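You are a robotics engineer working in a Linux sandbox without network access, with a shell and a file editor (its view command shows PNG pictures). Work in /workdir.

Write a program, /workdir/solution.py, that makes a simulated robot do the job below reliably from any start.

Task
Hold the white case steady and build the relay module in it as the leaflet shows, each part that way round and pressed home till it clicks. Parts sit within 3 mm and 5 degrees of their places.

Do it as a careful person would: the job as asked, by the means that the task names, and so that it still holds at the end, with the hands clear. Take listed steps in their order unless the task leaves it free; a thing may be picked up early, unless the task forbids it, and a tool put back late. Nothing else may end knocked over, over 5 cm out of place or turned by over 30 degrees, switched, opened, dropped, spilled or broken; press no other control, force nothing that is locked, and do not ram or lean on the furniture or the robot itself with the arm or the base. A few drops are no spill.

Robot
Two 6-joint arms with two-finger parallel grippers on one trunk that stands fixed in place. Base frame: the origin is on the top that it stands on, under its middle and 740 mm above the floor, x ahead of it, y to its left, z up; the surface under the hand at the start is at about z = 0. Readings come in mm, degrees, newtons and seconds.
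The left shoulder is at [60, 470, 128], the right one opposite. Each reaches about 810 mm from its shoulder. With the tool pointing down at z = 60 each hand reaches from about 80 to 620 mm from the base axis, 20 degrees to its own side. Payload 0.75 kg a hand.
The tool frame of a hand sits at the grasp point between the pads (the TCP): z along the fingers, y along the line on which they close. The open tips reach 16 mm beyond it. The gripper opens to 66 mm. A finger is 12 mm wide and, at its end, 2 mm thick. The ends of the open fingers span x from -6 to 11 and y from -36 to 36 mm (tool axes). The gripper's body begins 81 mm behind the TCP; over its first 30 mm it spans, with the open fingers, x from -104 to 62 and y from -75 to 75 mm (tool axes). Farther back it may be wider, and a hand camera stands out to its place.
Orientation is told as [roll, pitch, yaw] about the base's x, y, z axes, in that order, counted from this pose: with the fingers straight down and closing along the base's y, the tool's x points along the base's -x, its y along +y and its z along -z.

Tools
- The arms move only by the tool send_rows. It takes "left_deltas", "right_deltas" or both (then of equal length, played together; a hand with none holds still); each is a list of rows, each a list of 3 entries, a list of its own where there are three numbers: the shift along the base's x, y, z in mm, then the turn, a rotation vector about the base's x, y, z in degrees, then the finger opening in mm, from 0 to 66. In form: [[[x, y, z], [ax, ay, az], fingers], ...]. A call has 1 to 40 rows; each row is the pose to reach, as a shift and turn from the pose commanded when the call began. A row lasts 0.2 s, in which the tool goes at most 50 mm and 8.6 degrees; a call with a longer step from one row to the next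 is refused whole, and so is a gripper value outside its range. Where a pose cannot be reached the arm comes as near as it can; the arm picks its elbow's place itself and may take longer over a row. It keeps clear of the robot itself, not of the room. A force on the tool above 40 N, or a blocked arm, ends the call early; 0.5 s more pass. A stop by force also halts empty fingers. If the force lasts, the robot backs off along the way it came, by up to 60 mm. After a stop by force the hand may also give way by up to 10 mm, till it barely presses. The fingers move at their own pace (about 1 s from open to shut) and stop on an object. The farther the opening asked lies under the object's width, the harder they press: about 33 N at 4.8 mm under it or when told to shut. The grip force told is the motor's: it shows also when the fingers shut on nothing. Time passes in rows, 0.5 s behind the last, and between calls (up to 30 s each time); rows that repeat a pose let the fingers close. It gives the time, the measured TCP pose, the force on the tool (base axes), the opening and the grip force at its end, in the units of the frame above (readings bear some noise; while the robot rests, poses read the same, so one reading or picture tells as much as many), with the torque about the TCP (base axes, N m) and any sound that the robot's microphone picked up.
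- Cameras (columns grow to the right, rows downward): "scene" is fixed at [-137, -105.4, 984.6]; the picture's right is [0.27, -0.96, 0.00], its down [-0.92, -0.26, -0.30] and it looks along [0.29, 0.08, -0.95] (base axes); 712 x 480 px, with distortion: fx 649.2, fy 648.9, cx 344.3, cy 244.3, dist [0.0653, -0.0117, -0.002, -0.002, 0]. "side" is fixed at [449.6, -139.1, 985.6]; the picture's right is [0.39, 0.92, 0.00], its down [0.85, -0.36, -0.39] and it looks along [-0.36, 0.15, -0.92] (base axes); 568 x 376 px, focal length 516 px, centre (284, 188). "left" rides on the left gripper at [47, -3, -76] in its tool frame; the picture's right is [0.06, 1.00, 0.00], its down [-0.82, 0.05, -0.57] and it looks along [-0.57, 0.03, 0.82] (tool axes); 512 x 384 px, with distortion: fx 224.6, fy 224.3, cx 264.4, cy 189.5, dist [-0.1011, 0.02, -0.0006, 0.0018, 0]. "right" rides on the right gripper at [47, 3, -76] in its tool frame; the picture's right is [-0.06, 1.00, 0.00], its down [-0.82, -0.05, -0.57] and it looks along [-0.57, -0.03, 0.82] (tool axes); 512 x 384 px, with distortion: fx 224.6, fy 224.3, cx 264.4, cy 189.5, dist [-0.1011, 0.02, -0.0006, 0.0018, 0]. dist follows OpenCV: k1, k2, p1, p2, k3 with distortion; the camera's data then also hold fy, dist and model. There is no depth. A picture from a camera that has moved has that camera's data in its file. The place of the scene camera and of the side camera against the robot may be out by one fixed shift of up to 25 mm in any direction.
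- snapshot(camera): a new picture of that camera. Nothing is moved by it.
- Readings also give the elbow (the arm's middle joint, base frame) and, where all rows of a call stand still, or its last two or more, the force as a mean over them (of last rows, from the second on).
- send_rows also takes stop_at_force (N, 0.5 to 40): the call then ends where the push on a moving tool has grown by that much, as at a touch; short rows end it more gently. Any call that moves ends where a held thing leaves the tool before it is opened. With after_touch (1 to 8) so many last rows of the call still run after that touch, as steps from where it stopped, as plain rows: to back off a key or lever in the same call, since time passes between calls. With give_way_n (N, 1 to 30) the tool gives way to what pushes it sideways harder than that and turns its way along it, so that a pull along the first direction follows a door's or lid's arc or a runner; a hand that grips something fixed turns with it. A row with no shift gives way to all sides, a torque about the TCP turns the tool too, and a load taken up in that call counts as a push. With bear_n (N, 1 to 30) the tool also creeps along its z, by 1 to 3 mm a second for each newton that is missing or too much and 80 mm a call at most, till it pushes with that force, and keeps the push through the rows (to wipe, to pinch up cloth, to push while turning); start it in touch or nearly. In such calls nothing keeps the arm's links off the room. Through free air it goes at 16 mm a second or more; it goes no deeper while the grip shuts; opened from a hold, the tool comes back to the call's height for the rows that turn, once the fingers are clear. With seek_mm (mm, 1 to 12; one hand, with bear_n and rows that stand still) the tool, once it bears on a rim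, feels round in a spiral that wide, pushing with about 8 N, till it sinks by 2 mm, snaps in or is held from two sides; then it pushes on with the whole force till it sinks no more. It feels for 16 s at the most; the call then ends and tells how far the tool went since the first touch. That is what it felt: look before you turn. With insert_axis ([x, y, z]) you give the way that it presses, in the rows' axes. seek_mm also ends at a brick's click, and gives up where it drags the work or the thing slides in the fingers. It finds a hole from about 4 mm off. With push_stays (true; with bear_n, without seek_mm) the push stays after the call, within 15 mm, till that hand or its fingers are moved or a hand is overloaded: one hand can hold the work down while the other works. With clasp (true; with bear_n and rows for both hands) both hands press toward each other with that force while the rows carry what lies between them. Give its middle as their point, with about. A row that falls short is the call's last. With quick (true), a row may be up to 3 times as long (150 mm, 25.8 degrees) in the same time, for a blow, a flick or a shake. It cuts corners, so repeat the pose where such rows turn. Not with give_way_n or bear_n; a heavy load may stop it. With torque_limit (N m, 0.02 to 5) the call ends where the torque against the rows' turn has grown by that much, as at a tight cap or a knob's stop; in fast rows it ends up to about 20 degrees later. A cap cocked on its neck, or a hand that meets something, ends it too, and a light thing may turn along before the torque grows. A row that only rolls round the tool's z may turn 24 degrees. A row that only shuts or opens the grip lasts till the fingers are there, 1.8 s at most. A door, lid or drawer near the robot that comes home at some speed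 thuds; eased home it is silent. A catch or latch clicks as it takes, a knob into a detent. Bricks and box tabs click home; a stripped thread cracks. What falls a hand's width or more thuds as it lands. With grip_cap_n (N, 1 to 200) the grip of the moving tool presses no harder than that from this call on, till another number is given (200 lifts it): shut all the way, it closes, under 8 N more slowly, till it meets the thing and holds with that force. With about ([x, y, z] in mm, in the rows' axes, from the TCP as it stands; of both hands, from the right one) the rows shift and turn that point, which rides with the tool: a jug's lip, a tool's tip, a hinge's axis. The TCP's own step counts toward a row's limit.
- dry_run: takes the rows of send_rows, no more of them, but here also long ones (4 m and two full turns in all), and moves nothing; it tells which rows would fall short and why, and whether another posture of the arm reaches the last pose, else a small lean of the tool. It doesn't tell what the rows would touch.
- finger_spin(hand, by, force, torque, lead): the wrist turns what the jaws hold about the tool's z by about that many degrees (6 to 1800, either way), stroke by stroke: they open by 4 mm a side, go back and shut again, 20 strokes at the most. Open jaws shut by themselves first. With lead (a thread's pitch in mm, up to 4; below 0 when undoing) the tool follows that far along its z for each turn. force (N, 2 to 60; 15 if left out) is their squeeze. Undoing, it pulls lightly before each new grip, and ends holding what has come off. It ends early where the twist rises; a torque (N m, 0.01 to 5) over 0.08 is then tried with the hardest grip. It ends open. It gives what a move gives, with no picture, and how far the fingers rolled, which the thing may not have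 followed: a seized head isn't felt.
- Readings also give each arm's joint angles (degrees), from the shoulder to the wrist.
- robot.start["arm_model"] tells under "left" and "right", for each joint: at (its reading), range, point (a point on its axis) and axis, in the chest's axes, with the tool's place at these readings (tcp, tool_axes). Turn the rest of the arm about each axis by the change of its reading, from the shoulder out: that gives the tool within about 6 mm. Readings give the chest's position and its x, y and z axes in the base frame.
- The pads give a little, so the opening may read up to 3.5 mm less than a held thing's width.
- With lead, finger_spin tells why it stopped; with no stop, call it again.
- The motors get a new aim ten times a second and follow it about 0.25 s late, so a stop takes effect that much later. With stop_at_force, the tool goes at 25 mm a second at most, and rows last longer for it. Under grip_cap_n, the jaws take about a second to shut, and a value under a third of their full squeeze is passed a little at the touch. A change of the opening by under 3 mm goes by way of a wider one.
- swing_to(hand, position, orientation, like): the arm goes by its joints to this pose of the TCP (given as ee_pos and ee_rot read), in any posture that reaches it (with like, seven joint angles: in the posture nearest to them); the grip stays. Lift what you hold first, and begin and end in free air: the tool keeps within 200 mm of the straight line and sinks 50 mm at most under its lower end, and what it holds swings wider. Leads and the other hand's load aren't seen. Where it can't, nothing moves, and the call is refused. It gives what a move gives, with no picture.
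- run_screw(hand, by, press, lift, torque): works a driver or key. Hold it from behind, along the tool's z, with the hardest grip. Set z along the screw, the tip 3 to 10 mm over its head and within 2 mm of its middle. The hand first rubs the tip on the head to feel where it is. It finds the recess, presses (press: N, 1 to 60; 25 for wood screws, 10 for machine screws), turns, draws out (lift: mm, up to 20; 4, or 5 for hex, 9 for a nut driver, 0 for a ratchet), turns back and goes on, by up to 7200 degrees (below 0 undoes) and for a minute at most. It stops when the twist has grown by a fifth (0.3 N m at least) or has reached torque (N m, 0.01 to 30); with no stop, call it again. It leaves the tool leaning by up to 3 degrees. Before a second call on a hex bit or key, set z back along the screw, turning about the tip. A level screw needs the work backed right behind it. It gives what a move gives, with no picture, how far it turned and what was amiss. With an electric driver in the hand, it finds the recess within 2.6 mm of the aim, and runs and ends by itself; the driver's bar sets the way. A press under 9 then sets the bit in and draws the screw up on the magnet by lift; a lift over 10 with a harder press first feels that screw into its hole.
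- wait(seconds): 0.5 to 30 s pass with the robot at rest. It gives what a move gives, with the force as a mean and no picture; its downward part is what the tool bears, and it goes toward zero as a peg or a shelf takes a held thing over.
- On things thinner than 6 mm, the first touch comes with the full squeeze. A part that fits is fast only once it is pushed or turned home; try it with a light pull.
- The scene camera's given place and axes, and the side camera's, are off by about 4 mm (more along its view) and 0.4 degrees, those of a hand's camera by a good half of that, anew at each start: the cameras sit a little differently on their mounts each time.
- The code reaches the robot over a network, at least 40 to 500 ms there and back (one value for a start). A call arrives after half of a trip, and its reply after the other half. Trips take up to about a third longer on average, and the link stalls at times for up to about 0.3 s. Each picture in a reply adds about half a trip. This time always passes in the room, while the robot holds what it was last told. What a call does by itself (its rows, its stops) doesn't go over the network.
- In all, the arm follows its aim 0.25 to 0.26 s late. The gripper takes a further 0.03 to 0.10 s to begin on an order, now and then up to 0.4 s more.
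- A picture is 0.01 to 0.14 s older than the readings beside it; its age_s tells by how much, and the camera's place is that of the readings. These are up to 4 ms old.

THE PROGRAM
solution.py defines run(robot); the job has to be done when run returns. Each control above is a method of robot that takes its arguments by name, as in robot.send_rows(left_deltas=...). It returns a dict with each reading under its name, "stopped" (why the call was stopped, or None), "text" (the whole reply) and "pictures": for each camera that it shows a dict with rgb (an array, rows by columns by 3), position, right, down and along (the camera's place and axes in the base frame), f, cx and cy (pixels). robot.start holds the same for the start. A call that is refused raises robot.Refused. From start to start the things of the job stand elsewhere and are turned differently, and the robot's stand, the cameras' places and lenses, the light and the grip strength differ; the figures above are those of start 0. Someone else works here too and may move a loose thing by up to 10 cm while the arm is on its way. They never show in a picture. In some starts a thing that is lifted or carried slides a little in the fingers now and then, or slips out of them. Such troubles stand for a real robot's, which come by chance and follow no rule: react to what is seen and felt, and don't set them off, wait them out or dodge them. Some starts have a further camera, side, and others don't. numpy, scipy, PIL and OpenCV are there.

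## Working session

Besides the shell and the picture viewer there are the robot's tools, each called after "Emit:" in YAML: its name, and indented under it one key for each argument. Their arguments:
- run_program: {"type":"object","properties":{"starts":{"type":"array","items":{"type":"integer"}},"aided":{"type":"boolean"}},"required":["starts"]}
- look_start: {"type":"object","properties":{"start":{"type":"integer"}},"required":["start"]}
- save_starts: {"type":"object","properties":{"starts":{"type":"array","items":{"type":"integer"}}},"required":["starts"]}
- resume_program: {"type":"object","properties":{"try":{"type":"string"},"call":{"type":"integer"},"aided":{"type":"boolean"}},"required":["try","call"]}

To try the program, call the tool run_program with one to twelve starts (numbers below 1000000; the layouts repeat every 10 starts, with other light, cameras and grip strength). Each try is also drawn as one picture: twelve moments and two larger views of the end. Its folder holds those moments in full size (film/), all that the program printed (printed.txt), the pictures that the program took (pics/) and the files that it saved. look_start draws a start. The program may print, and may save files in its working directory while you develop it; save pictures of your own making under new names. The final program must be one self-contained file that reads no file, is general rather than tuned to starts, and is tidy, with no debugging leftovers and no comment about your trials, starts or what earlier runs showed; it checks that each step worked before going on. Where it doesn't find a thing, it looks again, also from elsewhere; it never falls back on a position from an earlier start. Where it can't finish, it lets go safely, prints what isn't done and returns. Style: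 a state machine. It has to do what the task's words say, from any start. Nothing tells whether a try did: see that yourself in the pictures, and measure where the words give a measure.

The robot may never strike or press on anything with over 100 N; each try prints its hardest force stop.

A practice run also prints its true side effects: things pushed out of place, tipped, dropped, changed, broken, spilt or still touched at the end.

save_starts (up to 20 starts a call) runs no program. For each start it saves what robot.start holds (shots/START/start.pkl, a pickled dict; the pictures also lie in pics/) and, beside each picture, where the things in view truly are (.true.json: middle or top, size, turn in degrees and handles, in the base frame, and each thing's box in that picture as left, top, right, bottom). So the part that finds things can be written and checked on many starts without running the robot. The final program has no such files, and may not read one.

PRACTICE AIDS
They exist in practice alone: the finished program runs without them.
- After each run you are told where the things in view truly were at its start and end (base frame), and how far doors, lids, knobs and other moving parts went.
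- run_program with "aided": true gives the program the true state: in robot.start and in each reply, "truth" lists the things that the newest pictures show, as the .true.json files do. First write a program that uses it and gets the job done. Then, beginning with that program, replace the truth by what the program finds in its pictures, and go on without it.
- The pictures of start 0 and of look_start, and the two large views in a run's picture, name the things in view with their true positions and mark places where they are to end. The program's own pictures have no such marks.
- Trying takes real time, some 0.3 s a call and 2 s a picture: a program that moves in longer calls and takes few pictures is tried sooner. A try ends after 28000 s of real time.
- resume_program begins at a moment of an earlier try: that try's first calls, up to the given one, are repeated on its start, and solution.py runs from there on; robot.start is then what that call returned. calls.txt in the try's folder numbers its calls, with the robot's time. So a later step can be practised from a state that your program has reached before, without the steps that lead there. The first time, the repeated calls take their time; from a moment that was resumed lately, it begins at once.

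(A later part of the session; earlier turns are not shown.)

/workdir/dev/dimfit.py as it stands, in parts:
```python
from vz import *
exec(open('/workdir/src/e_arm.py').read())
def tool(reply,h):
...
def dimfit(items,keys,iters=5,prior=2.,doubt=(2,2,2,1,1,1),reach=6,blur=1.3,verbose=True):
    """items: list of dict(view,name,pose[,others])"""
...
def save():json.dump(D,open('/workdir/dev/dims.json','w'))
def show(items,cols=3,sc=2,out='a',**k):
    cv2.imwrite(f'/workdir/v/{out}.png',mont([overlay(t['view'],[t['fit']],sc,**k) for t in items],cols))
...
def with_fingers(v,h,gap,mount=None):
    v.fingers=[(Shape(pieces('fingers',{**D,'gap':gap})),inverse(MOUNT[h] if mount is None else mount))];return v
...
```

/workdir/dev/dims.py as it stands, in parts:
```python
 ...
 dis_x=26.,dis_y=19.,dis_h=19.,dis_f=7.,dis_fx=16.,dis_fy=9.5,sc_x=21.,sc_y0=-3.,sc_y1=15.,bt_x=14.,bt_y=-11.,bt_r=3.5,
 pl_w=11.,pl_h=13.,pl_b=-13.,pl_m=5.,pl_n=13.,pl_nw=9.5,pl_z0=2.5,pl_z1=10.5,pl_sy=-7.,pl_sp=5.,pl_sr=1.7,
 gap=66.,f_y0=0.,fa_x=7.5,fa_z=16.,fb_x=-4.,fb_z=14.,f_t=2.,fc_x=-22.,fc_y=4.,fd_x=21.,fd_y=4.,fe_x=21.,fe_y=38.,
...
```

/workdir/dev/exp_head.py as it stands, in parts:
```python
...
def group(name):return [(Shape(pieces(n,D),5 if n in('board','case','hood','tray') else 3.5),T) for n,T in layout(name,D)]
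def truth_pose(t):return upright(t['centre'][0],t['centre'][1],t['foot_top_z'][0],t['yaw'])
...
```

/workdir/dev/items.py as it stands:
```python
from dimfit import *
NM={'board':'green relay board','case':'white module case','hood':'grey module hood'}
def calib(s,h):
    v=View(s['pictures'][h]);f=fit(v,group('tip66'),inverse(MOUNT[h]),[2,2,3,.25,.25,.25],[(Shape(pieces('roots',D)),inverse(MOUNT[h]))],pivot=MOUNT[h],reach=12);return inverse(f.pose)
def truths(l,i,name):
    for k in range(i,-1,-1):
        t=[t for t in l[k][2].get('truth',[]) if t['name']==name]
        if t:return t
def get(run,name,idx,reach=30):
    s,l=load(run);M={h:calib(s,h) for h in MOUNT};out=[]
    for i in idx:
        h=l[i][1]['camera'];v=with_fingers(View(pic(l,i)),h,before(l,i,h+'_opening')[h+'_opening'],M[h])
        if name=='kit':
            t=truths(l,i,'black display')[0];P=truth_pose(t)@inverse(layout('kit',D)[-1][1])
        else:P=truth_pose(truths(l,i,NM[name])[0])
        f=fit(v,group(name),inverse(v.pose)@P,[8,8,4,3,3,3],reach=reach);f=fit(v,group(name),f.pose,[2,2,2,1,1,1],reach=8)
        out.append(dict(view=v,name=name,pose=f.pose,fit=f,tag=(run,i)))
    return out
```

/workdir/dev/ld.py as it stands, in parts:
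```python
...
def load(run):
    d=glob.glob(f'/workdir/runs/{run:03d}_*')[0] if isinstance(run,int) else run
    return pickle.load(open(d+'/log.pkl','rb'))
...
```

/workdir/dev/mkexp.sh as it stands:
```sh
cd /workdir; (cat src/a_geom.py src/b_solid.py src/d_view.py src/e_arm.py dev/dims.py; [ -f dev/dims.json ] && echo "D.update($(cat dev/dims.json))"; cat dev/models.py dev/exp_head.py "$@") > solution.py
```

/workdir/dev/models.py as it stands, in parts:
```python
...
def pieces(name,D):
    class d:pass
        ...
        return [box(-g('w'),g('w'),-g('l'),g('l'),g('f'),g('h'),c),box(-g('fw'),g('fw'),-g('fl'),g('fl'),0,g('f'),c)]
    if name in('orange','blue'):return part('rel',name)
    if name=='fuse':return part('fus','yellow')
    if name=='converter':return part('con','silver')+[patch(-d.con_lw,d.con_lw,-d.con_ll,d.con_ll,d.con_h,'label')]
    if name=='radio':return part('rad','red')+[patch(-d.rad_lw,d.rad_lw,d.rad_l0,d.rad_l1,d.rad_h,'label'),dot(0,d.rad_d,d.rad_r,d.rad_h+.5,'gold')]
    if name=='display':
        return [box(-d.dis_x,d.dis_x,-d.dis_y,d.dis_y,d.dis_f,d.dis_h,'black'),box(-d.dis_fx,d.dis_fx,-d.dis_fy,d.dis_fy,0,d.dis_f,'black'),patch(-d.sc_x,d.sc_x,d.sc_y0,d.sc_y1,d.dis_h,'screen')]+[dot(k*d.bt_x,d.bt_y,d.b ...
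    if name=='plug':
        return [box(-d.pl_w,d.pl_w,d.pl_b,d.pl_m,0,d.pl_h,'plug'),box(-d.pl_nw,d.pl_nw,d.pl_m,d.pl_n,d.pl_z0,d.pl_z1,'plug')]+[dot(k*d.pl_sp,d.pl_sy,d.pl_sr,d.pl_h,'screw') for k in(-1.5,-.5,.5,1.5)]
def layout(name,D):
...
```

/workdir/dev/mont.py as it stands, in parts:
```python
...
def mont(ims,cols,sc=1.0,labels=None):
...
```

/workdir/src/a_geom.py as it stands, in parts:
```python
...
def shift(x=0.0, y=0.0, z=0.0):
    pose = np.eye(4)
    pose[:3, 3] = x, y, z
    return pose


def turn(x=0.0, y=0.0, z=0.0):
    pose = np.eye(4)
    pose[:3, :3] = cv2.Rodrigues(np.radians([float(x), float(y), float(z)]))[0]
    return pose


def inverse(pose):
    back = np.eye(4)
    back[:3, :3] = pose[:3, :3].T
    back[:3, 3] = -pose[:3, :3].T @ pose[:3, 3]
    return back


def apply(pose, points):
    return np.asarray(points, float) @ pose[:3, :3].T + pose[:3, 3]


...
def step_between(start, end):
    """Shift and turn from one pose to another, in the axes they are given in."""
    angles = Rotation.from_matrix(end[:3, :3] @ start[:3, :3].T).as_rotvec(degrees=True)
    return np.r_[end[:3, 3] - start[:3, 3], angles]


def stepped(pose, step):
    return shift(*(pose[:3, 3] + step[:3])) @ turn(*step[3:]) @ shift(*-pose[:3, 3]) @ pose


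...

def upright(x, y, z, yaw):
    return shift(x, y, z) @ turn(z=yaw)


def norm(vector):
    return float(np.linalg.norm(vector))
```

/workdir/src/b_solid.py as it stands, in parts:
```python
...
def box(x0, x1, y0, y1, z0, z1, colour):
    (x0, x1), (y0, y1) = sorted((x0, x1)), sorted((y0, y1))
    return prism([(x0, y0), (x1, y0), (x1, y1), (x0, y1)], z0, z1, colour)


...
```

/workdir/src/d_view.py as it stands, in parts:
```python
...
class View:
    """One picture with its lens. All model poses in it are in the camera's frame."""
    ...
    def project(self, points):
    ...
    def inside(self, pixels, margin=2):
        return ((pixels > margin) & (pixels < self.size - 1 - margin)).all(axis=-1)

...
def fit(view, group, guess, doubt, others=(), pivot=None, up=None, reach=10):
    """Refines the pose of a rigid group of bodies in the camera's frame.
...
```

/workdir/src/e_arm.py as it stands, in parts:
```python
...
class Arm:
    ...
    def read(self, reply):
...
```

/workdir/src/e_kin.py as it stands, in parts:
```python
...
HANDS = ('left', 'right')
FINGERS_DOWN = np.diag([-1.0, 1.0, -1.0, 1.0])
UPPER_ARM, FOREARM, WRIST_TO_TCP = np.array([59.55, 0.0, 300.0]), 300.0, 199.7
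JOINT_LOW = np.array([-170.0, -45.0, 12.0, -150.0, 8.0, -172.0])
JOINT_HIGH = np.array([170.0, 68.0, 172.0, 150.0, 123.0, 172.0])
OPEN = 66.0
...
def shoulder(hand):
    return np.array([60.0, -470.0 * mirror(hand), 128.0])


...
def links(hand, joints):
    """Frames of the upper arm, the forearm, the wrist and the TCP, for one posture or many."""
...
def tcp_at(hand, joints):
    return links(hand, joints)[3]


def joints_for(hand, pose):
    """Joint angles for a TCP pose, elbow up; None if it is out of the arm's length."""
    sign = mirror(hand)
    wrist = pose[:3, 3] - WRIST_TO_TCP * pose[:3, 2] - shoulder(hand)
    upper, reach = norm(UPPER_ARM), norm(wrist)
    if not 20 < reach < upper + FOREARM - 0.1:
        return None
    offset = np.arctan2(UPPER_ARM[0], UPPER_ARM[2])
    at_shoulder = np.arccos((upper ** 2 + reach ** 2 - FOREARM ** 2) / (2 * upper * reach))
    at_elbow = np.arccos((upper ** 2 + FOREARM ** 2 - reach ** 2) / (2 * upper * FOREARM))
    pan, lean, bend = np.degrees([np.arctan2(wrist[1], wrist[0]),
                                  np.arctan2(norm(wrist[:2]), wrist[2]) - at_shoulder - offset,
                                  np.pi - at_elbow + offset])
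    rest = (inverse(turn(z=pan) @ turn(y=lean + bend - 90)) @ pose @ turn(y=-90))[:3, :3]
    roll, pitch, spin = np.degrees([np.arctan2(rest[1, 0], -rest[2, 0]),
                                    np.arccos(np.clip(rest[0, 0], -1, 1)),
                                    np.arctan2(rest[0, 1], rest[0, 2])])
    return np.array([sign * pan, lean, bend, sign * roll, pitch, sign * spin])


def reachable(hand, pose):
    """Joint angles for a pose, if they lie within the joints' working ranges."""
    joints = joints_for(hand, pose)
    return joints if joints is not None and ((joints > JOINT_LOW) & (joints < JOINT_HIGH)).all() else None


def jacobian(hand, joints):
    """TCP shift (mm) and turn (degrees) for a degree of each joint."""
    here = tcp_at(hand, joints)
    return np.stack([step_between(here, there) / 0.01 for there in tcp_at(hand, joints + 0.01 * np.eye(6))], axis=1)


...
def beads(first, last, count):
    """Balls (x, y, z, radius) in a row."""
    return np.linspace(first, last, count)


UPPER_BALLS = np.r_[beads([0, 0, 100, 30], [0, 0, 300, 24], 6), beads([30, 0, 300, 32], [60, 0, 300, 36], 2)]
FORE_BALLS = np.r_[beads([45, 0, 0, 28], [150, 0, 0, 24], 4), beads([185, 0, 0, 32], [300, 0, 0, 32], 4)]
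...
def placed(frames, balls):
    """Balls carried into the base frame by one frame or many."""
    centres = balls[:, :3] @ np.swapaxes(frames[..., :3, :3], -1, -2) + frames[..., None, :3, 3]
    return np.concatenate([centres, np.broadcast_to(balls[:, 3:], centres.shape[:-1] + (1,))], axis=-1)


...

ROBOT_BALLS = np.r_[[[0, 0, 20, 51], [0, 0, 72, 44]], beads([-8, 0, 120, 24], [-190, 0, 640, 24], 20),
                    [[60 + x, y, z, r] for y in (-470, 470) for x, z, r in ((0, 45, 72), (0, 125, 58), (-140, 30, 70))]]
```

View /workdir/v/a.png

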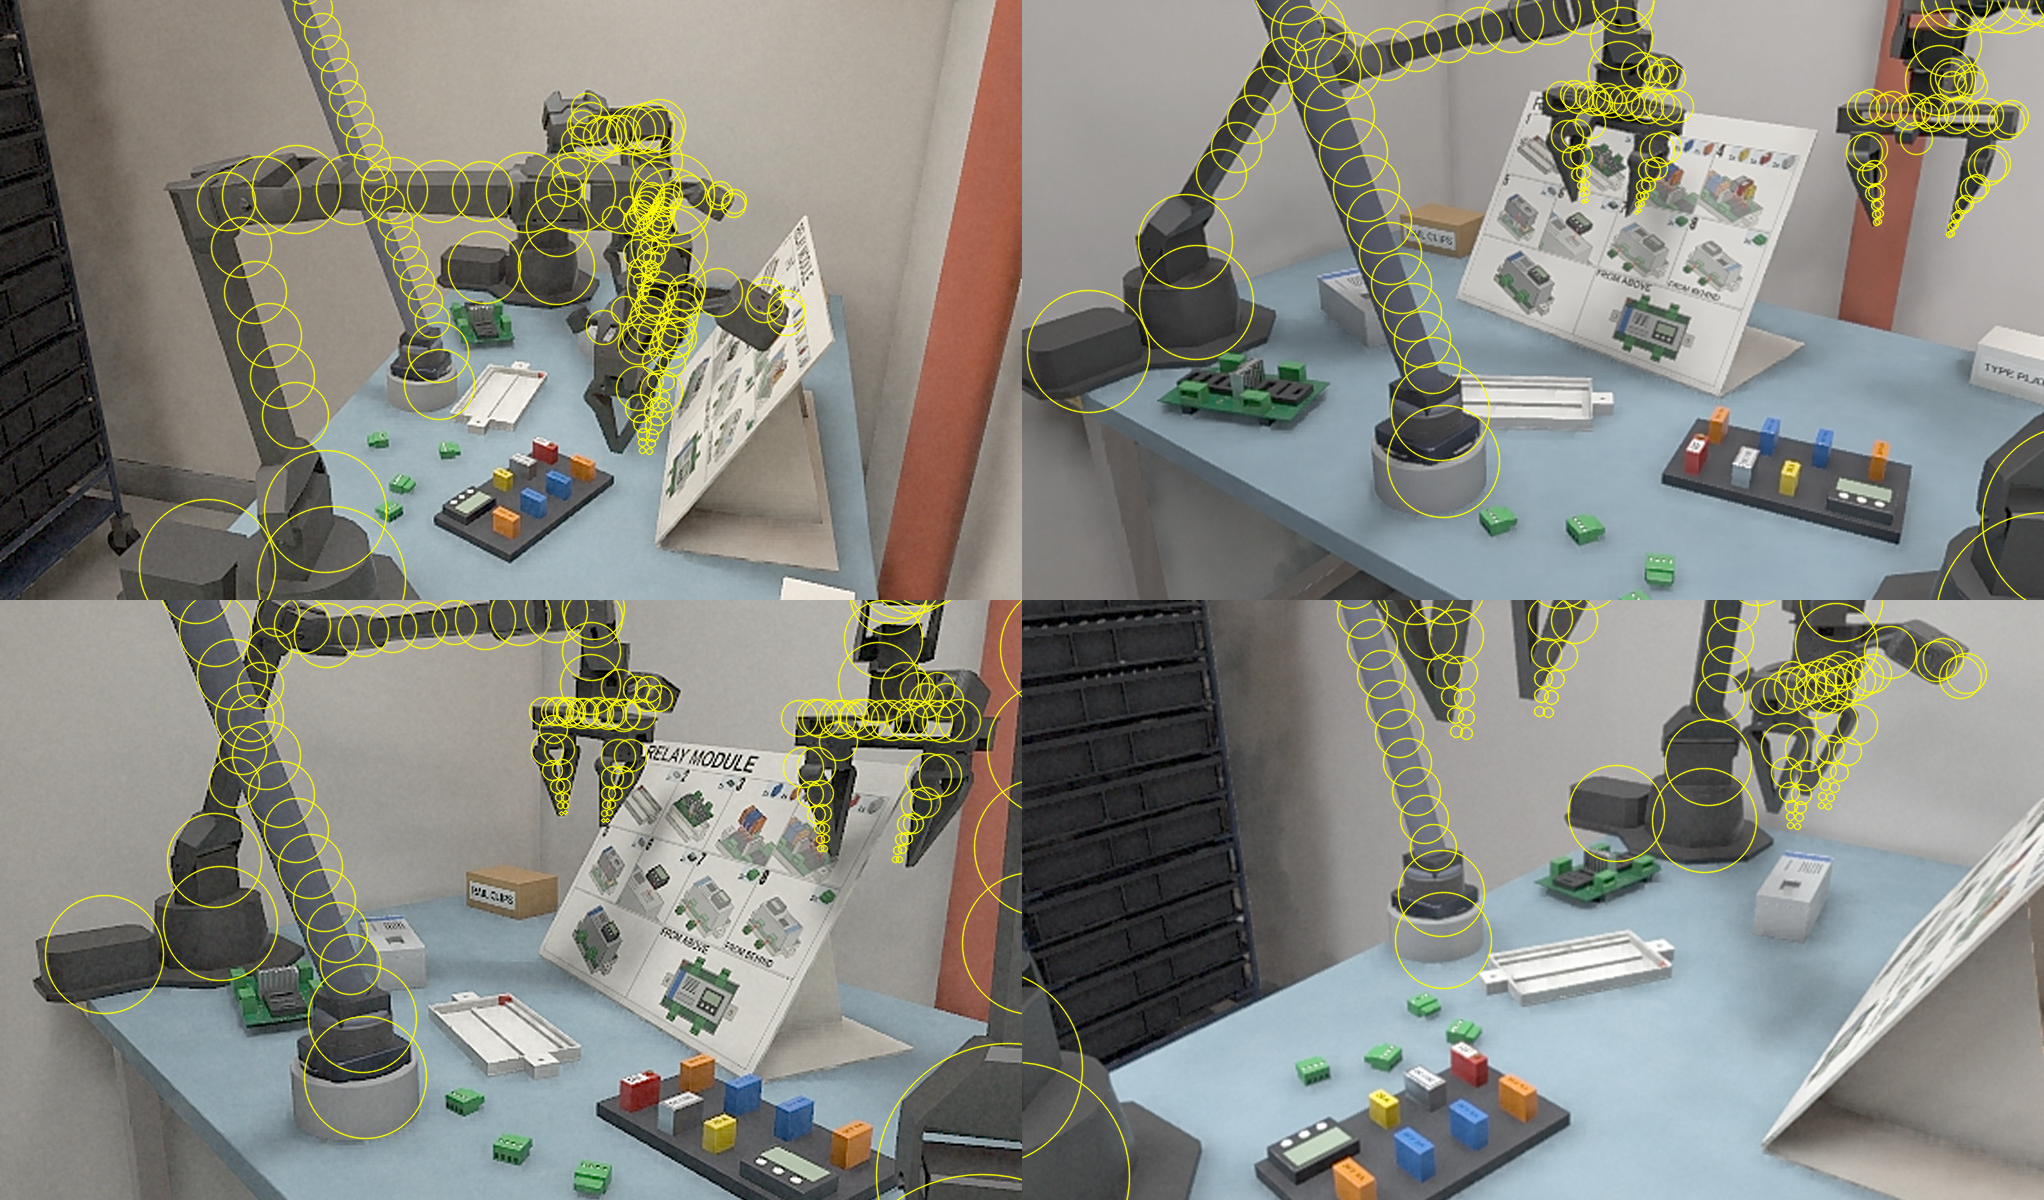

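```bash
cd /workdir/dev; cat > t.py <<'E'
from vz import *
ims=[];lab=[]
X,Y=np.mgrid[700:-250:-4,760:300:-4];P=np.stack([X,Y,0*X],-1).astype(float)
for st in range(20):
    S=pickle.load(open(f'/workdir/shots/{st}/start.pkl','rb'))
    for c in('scene','side'):
        if c not in S['pictures']:continue
        v=View(S['pictures'][c]);px=v.project(apply(inverse(v.pose),P))
        if v.inside(px)[50:150,25:50].mean()<.7:continue
        o=cv2.remap((255*(v.rgb[...,::-1]/255)**.7).astype(np.uint8),px[...,0].astype(np.float32),px[...,1].astype(np.float32),1)
        o[::4,40]=(0,0,255);o[::4,15]=(0,255,255);ims.append(o);lab.append(f'{st}{c[:2]}')
cv2.imwrite('../v/a.png',mont(ims,12,1,lab))
E
python t.py
```

```text
(no output)
```

View /workdir/v/a.png

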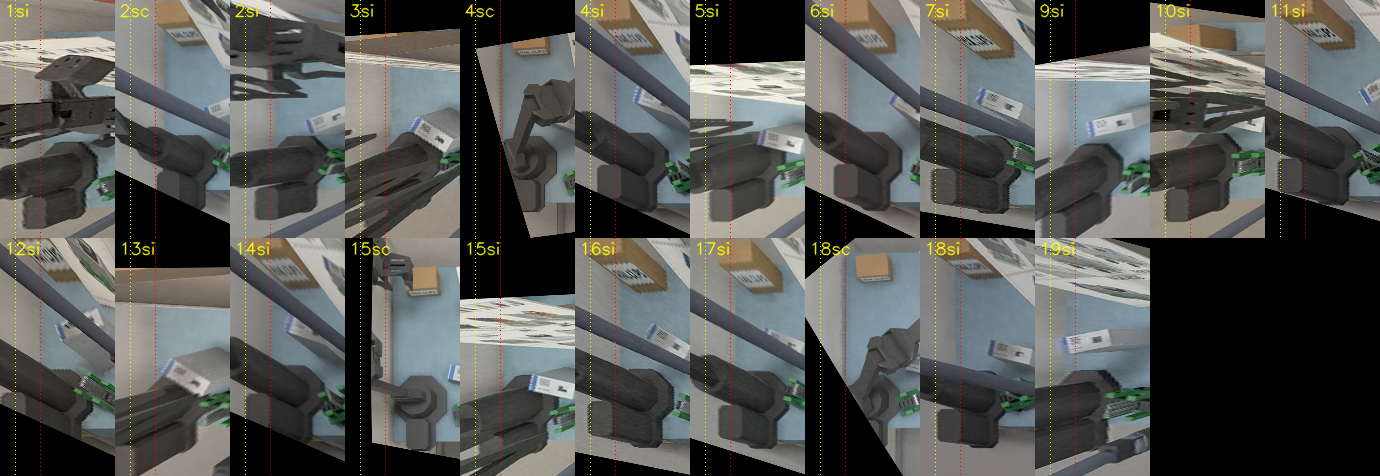

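```bash
cd /workdir/dev; cat > t.py <<'E'
from items import *
s,l=load(8);M=calib(s,'right');it=[]
for i in (89,91,93,95,97,99):
    v=with_fingers(View(pic(l,i)),'right',66,M)
    for t in truths(l,i,'green terminal plug'):
        g=inverse(v.pose)@truth_pose(t);p=v.project(g[:3,3])
        if g[2,3]<190 and v.inside(p,20):
            f=fit(v,group('plug'),g,[6,6,4,1.5,1.5,2],reach=24);f=fit(v,group('plug'),f.pose,[2,2,2,1,1,2],reach=8)
            if f.count>30:it.append(dict(view=v,name='plug',pose=f.pose,fit=f,anchor=f.pose,doubt=[3,3,3,1.5,1.5,3]));print(i,g[2,3].round(),round(f.support,2))
ims=[]
for t in it[:12]:
    v=t['view'];p=v.project(apply(t['pose'],[0,0,6])).astype(int);r=int(24*224/t['pose'][2,3])+6
    c=cv2.getRectSubPix((255*(v.rgb[...,::-1]/255)**.7).astype(np.uint8),(2*r,2*r),(float(p[0]),float(p[1])));ims.append(cv2.resize(c,(300,300),interpolation=cv2.INTER_CUBIC))
cv2.imwrite('../v/a.png',mont(ims,5))
E
python t.py
```

```text
89 114.0 0.35
89 107.0 0.79
91 157.0 0.84
91 115.0 0.88
93 85.0 0.12
93 116.0 0.9
95 179.0 0.86
95 119.0 0.89
97 73.0 0.4
97 116.0 0.92
99 114.0 0.84
99 106.0 0.74
```

View /workdir/v/a.png

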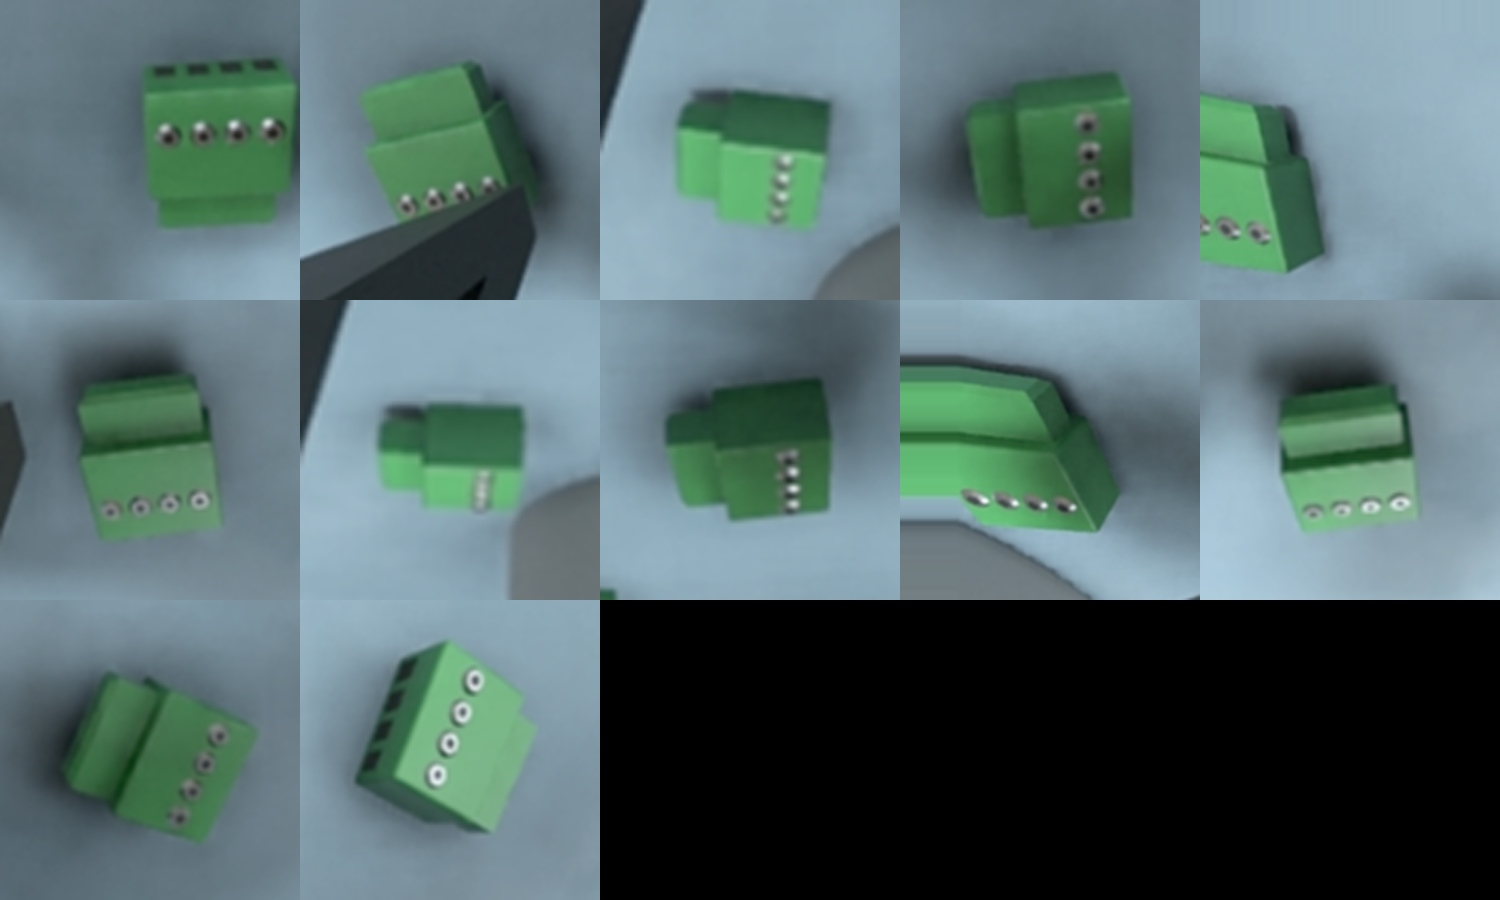

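```bash
cd /workdir/dev; python - <<'E'
s=open('models.py').read()
s=s.replace("d.pl_h,'screw') for k in(-1.5,-.5,.5,1.5)]","d.pl_h,'screw') for k in(-1.5,-.5,.5,1.5)]+[box(k*d.pl_sp-d.pl_hw,k*d.pl_sp+d.pl_hw,d.pl_b-.05,d.pl_b,d.pl_h0,d.pl_h1,'hole') for k in(-1.5,-.5,.5,1.5)]")
open('models.py','w').write(s)
s=open('dims.py').read()
s=s.replace("pl_sr=1.7,","pl_sr=1.7,pl_hw=1.6,pl_h0=3.5,pl_h1=8.,")
open('dims.py','w').write(s)
s=open('t.py').read()
s=s[:s.index('ims=[]')].replace("if f.count>30:","if f.support>.7:").replace(";print(i,g[2,3].round(),round(f.support,2))","")+"""
dimfit(it,'pl_h pl_m pl_b pl_n pl_nw pl_z0 pl_z1 pl_sy pl_sp pl_sr pl_hw pl_h0 pl_h1'.split(),iters=6);save()
show(it,5,5)
"""
open('t.py','w').write(s)
E
python t.py
```

```text
pl_h=12.76(0.33) pl_m=4.80(0.76) pl_b=-12.94(0.77) pl_n=12.88(0.76) pl_nw=9.62(0.12) pl_z0=2.97(0.44) pl_z1=9.84(0.38) pl_sy=-6.31(0.77) pl_sp=5.14(0.11) pl_sr=1.87(0.09) pl_hw=1.60(2.00) pl_h0=3.50(2.00) pl_h1=8.00(2.00)
support [0.86, 0.94, 0.9, 0.9, 0.93, 0.91, 0.93]
```

```bash
cd /workdir; python - <<'E'
s=open('src/e_kin.py').read()
s=s.replace("JOINT_LOW = np.array([-170.0, -45.0, 12.0, -150.0, 8.0, -172.0])","JOINT_LOW = np.array([-170.0, -60.0, 12.0, -150.0, -100.0, -172.0])")
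s=s.replace('''def joints_for(hand, pose):
    """Joint angles for a TCP pose, elbow up; None if it is out of the arm's length."""''','''def joints_for(hand, pose, near=np.zeros(6)):
    """Joint angles for a TCP pose, elbow up, the forearm rolled as in near; None if too far."""''')
s=s.replace('''    return np.array([sign * pan, lean, bend, sign * roll, pitch, sign * spin])
''','''    joints = np.array([sign * pan, lean, bend, sign * roll, pitch, sign * spin])
    if abs(wrapped(joints[3] - near[3])) > 90:
        joints[3:] = wrapped(joints[3] + 180), -pitch, wrapped(joints[5] + 180)
    return joints
''')
s=s.replace('''def reachable(hand, pose):
    """Joint angles for a pose, if they lie within the joints' working ranges."""
    joints = joints_for(hand, pose)
''','''def reachable(hand, pose, near=np.zeros(6)):
    """Joint angles for a pose, if they lie within the joints' working ranges."""
    joints = joints_for(hand, pose, near)
''')
s=s.replace("UPPER_BALLS = np.r_[beads([0, 0, 100, 30], [0, 0, 300, 24], 6), beads([30, 0, 300, 32], [60, 0, 300, 36], 2)]","UPPER_BALLS = np.r_[beads([0, 0, 100, 28], [0, 0, 260, 28], 5), beads([0, 0, 300, 36], [60, 0, 300, 36], 3)]")
a=s.index("ROBOT_BALLS")
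s=s[:a]+'''POST_BALLS = np.r_[[[0, 0, 14, 50], [0, 0, 36, 49], [0, 0, 74, 40]], beads([-10, 0, 115, 23], [-198, 0, 640, 23], 24)]
BASE_BALLS = np.array([[60 + x, y, z, r] for y in (-470, 470)
                       for x, z, r in ((0, 15, 66), (0, 60, 66), (0, 130, 52), (-140, 30, 70))])
BASE_PLATES = [(shift(60, y) @ turn(z=yaw), np.array([-98.0, -41, 0]), np.array([98.0, 41, 12]))
               for y in (-470, 470) for yaw in (0, 45, 90, 135)]
WALL_Y = 605.0


def ball_gaps(balls, others):
    return (np.linalg.norm(balls[..., None, :3] - others[:, :3], axis=-1) - others[:, 3]).min(axis=-1) - balls[..., 3]


def box_gaps(balls, boxes):
    gaps = np.full(balls.shape[:-1], np.inf)
    for pose, low, high in boxes:
        local = (balls[..., :3] - pose[:3, 3]) @ pose[:3, :3]
        beyond = np.maximum(low - local, local - high)
        gaps = np.minimum(gaps, np.linalg.norm(np.maximum(beyond, 0), axis=-1) + np.minimum(beyond.max(axis=-1), 0))
    return gaps - balls[..., 3]


class Room:
    """What one arm, with what it holds, has to keep clear of."""

    def __init__(self, hand, tool_balls, boxes, balls):
        self.hand, self.tool_balls = hand, tool_balls
        self.boxes, self.balls = BASE_PLATES + boxes, np.r_[POST_BALLS, BASE_BALLS, balls]

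    def clearance(self, postures):
        """The least gap in mm for each posture."""
        upper, fore, _, tool = links(self.hand, np.atleast_2d(postures))
        upper_arm, gripper = placed(upper, UPPER_BALLS), placed(tool, self.tool_balls)
        balls = np.concatenate([placed(fore, FORE_BALLS), gripper], axis=1)
        gaps = np.minimum(np.minimum(ball_gaps(balls, self.balls), box_gaps(balls, self.boxes)),
                          balls[..., 2] - balls[..., 3])
        whole = np.concatenate([upper_arm, balls], axis=1)
        own = np.linalg.norm(gripper[:, :, None, :3] - upper_arm[:, None, :, :3], axis=-1)
        own = own - gripper[:, :, None, 3] - upper_arm[:, None, :, 3]
        return np.min([gaps.min(axis=1), (WALL_Y - whole[..., 1] - whole[..., 3]).min(axis=1), own.min(axis=(1, 2))],
                      axis=0)

    def route(self, start, goal, margin=25.0):
        """Postures from start to goal that keep the margin, or as much of it as the two ends allow."""
        ends = np.minimum(self.clearance([start, goal]) - 2, margin)
        random = np.random.default_rng(1)

        def raised(joints, height):
            pose = shift(*random.normal(size=2) * height / 4, height) @ tcp_at(self.hand, joints)
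            found = reachable(self.hand, pose, joints)
            return joints if found is None or abs(found[5] - joints[5]) > 90 else found

        def is_free(path):
            spots = tcp_at(self.hand, path)[:, :3, 3]
            away = np.linalg.norm(spots[:, None] - spots[[0, -1]], axis=2)
            needed = np.minimum((ends + 0.15 * away).min(axis=1), margin)
            return all((self.clearance(path[k::5]) >= needed[k::5]).all() for k in range(min(5, len(path))))

        for attempt in range(160):
            heights = random.uniform(0.3, 1, size=2) * min(40 + 15 * attempt, 260)
            corners = [raised(start, heights[0]), raised(goal, heights[1])] if attempt else []
            if attempt > 12 and attempt % 2:
                middle = np.mean(corners, axis=0) + random.normal(size=6) * [15, 10, 10, 8, 15, 50]
                corners.insert(1, np.clip(middle, JOINT_LOW, JOINT_HIGH))
            path = spaced([start, *corners, goal])
            if is_free(path):
                return path
        return None


def spaced(corners):
    """Postures at most 1.5 degrees apart along straight lines between the corners."""
    rates = np.array([1, 1, 1, 0.6, 0.6, 0.4]) / 1.5
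    return np.concatenate([corners[:1]] + [np.linspace(a, b, int(np.abs((b - a) * rates).max()) + 2)[1:]
                                           for a, b in zip(corners, corners[1:])])
'''
open('src/e_kin.py','w').write(s)
s=open('src/a_geom.py').read()
s=s.replace('''def upright(''','''def wrapped(angle):
    return (angle + 180) % 360 - 180


def upright(''')
open('src/a_geom.py','w').write(s)
E
git init -q . 2>/dev/null; mv src/e_arm.py dev/e_arm_old.py; sed -i 's#src/e_arm.py#src/e_kin.py#' dev/dimfit.py
cat > src/f_arm.py <<'E'
# ----------------------------------------------------------------------------
# Moving: each joint sticks until its aim is beyond a band round where it stands.
# ----------------------------------------------------------------------------

STIFFNESS = np.array([0.75, 4.6, 3.96, 0.18, 0.65, 0.18])  # N m a degree


class Trouble(Exception):
    """A step did not go as it should."""


class Arm:
    """One arm. Its poses are the ones it reads, which lie a little off the true ones."""

    def __init__(self, hand, link):
        self.hand, self.link = hand, link
        self.opening = OPEN
        self.read(link.reply)
        self.aim = self.pose.copy()
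        self.droop = np.zeros(6)
        self.given_mount = self.mount = inverse(self.pose) @ View(link.reply['pictures'][hand]).pose

    def read(self, reply):
        pose = shift(*reply[self.hand + '_ee_pos'])
        pose[:3, :3] = Rotation.from_euler('xyz', reply[self.hand + '_ee_rot'], degrees=True).as_matrix()
        self.joints = np.delete(np.array(reply[self.hand + '_joint angles'], float), 2)
        self.stands_at(pose @ FINGERS_DOWN)
        self.gap = reply[self.hand + '_opening']
        self.force = np.array(reply.get(self.hand + '_mean force', reply[self.hand + '_contact_force']))

    def stands_at(self, pose):
        self.pose = pose
        solved = self.solve(pose)
        if solved is not None and np.abs(solved - self.joints).max() < 3:
            self.joints = solved

    def solve(self, pose):
        return joints_for(self.hand, pose, self.joints)

    def band(self):
        """Half the friction band of each joint; the shoulder's grows with the arm's reach."""
        _, fore, wrist, _ = links(self.hand, self.joints)
        reach = sum(norm((frame[:3, 3] - shoulder(self.hand))[:2]) for frame in (fore, wrist)) / 600
        return np.array([0.12, 0.42 + 0.5 * reach, 0.34, 0.12, 0.12, 0.1])

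    def lead(self):
        """How far each joint's aim is ahead of it."""
        aimed = self.solve(self.aim)
        return self.droop.copy() if aimed is None else wrapped(aimed - self.joints)

    def play(self, poses, opening=None, free=True, **options):
        """Sends the aim through poses, one a row."""
        if opening is not None:
            self.opening = float(np.clip(opening, 0, OPEN))
        before = self.joints
        steps = [step_between(self.aim, pose) for pose in poses]
        rows = [[s[:3].tolist(), s[3:].tolist(), self.opening] for s in steps]
        reply = self.link.call('send_rows', self, poses[-1], **{self.hand + '_deltas': rows}, **options)
        if 'out of reach' in reply['text']:
            self.aim = tcp_at(self.hand, self.joints + self.droop)
        elif free and not reply['stopped']:
            lead, band, moved = self.lead(), self.band(), self.joints - before
            sliding = np.abs(moved) > 0.25
            self.droop = np.where(sliding, lead - np.sign(moved) * band, np.clip(self.droop, lead - band, lead + band))
            self.droop = np.clip(self.droop, -3, 3)
        return reply

    def grip(self, opening, **options):
        return self.play([self.aim], opening, free=False, **options)

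    def aim_at(self, aim, speed=8.0, rest=0, **options):
        """Takes the aim to a pose in short, even rows."""
        step = step_between(self.aim, aim)
        count = min(int(np.ceil(max(norm(step[:3]) / speed, norm(step[3:]) / 3, 1))), 36)
        rows = [stepped(self.aim, step * k / count) for k in range(1, count + 1)]
        return self.play(rows + [aim] * rest, **options)

    def aim_for(self, goal, slack=0.0):
        """The aim that just draws the arm to the goal.

        Wrist joints that are within slack degrees stay, and the stiffer joints make up for them.
        """
        wanted = self.solve(goal)
        if wanted is None:
            raise Trouble(f'the {self.hand} arm cannot reach its goal')
        error = wrapped(wanted - self.joints)
        stays = (np.abs(error) < slack) & (np.arange(6) >= 3)
        if stays.any():
            rates = jacobian(self.hand, self.joints)[:3]
            error[:3] += np.linalg.solve(rates[:, :3], rates[:, stays] @ error[stays])
        pull = np.clip(error / [0.02, 0.1, 0.04, 0.1, 0.1, 0.1], -1, 1)
        lead = np.where(stays, self.lead(), error + self.droop + pull * self.band())
        return tcp_at(self.hand, self.joints + lead)

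    def settle(self, goal, tolerance=0.5, axis=(0, 0, 1), tries=5):
        """Brings the arm to a goal nearby; it may be farther off along the axis than across it."""
        for _ in range(tries):
            error = step_between(self.pose, goal)
            along = error[:3] @ axis
            if max(norm(error[:3] - along * np.array(axis)), abs(along) / 2.5, norm(error[3:]) / 2.5) < tolerance:
                return True
            self.check(self.aim_at(self.aim_for(goal, slack=0.5)))
        return False

    def check(self, reply):
        if reply['stopped'] or 'out of reach' in reply['text']:
            raise Trouble(f'the {self.hand} arm was held up: {reply["stopped"] or "out of reach"}')
        return reply

    def line(self, goal):
        """Postures along a straight way of the TCP."""
        step = step_between(self.pose, goal)
        count = int(max(norm(step[:3]) / 3, norm(step[3:]), 1)) + 1
        path = [self.joints]
        for share in np.arange(1, count + 1) / count:
            path.append(joints_for(self.hand, stepped(self.pose, step * share), path[-1]))
            if path[-1] is None:
                raise Trouble(f'the {self.hand} arm cannot reach its goal')
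        return np.array(path)

    def follow(self, path, opening=None, speed=30.0, **options):
        """Runs along closely spaced postures, easing in and out."""
        heading = np.gradient(path, axis=0)
        leads = self.droop + self.band() * np.clip(heading / (0.05 * np.abs(heading).max() + 1e-9), -1, 1)
        aims = tcp_at(self.hand, path + leads)
        steps = [step_between(a, b) for a, b in zip([self.aim, *aims], aims)]
        cost = np.cumsum([max(norm(s[:3]) / speed, norm(s[3:]) / 6.0, 1e-6) for s in steps])
        rows, done = [], 0.0
        while done < cost[-1] - 1e-6:
            done = min(done + min(1.0, 0.4 + 0.6 * done, 0.2 + 0.5 * (cost[-1] - done)), cost[-1])
            k = min(np.searchsorted(cost, done), len(aims) - 1)
            before = cost[k - 1] if k else 0.0
            rows.append(stepped(aims[k - 1] if k else self.aim, steps[k] * (done - before) / (cost[k] - before)))
        for first in range(0, len(rows), 40):
            reply = self.check(self.play(rows[first:first + 40], opening, **options))
        return reply

    def slide(self, goal, opening=None, speed=14.0, **options):
        return self.follow(self.line(goal), opening, speed, **options)


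class Link:
    """The robot's controls, keeping both arms' readings up to date."""

    def __init__(self, robot):
        self.robot, self.reply = robot, robot.start
        self.arms = {hand: Arm(hand, self) for hand in HANDS}
        self.clicks = 0

    def call(self, control, mover=None, aim=None, **arguments):
        try:
            reply = getattr(self.robot, control)(**arguments)
        except self.robot.Refused as refusal:
            raise Trouble(f'{control} was refused: {refusal}')
        if 'left_ee_pos' in reply:
            self.reply = reply
            for arm in self.arms.values():
                arm.read(reply)
        if mover:
            mover.aim = mover.pose.copy() if 'is now the measured' in reply['text'] else aim
        self.clicks += 'click' in reply['text']
        return reply
E
```

```text
(no output)
```

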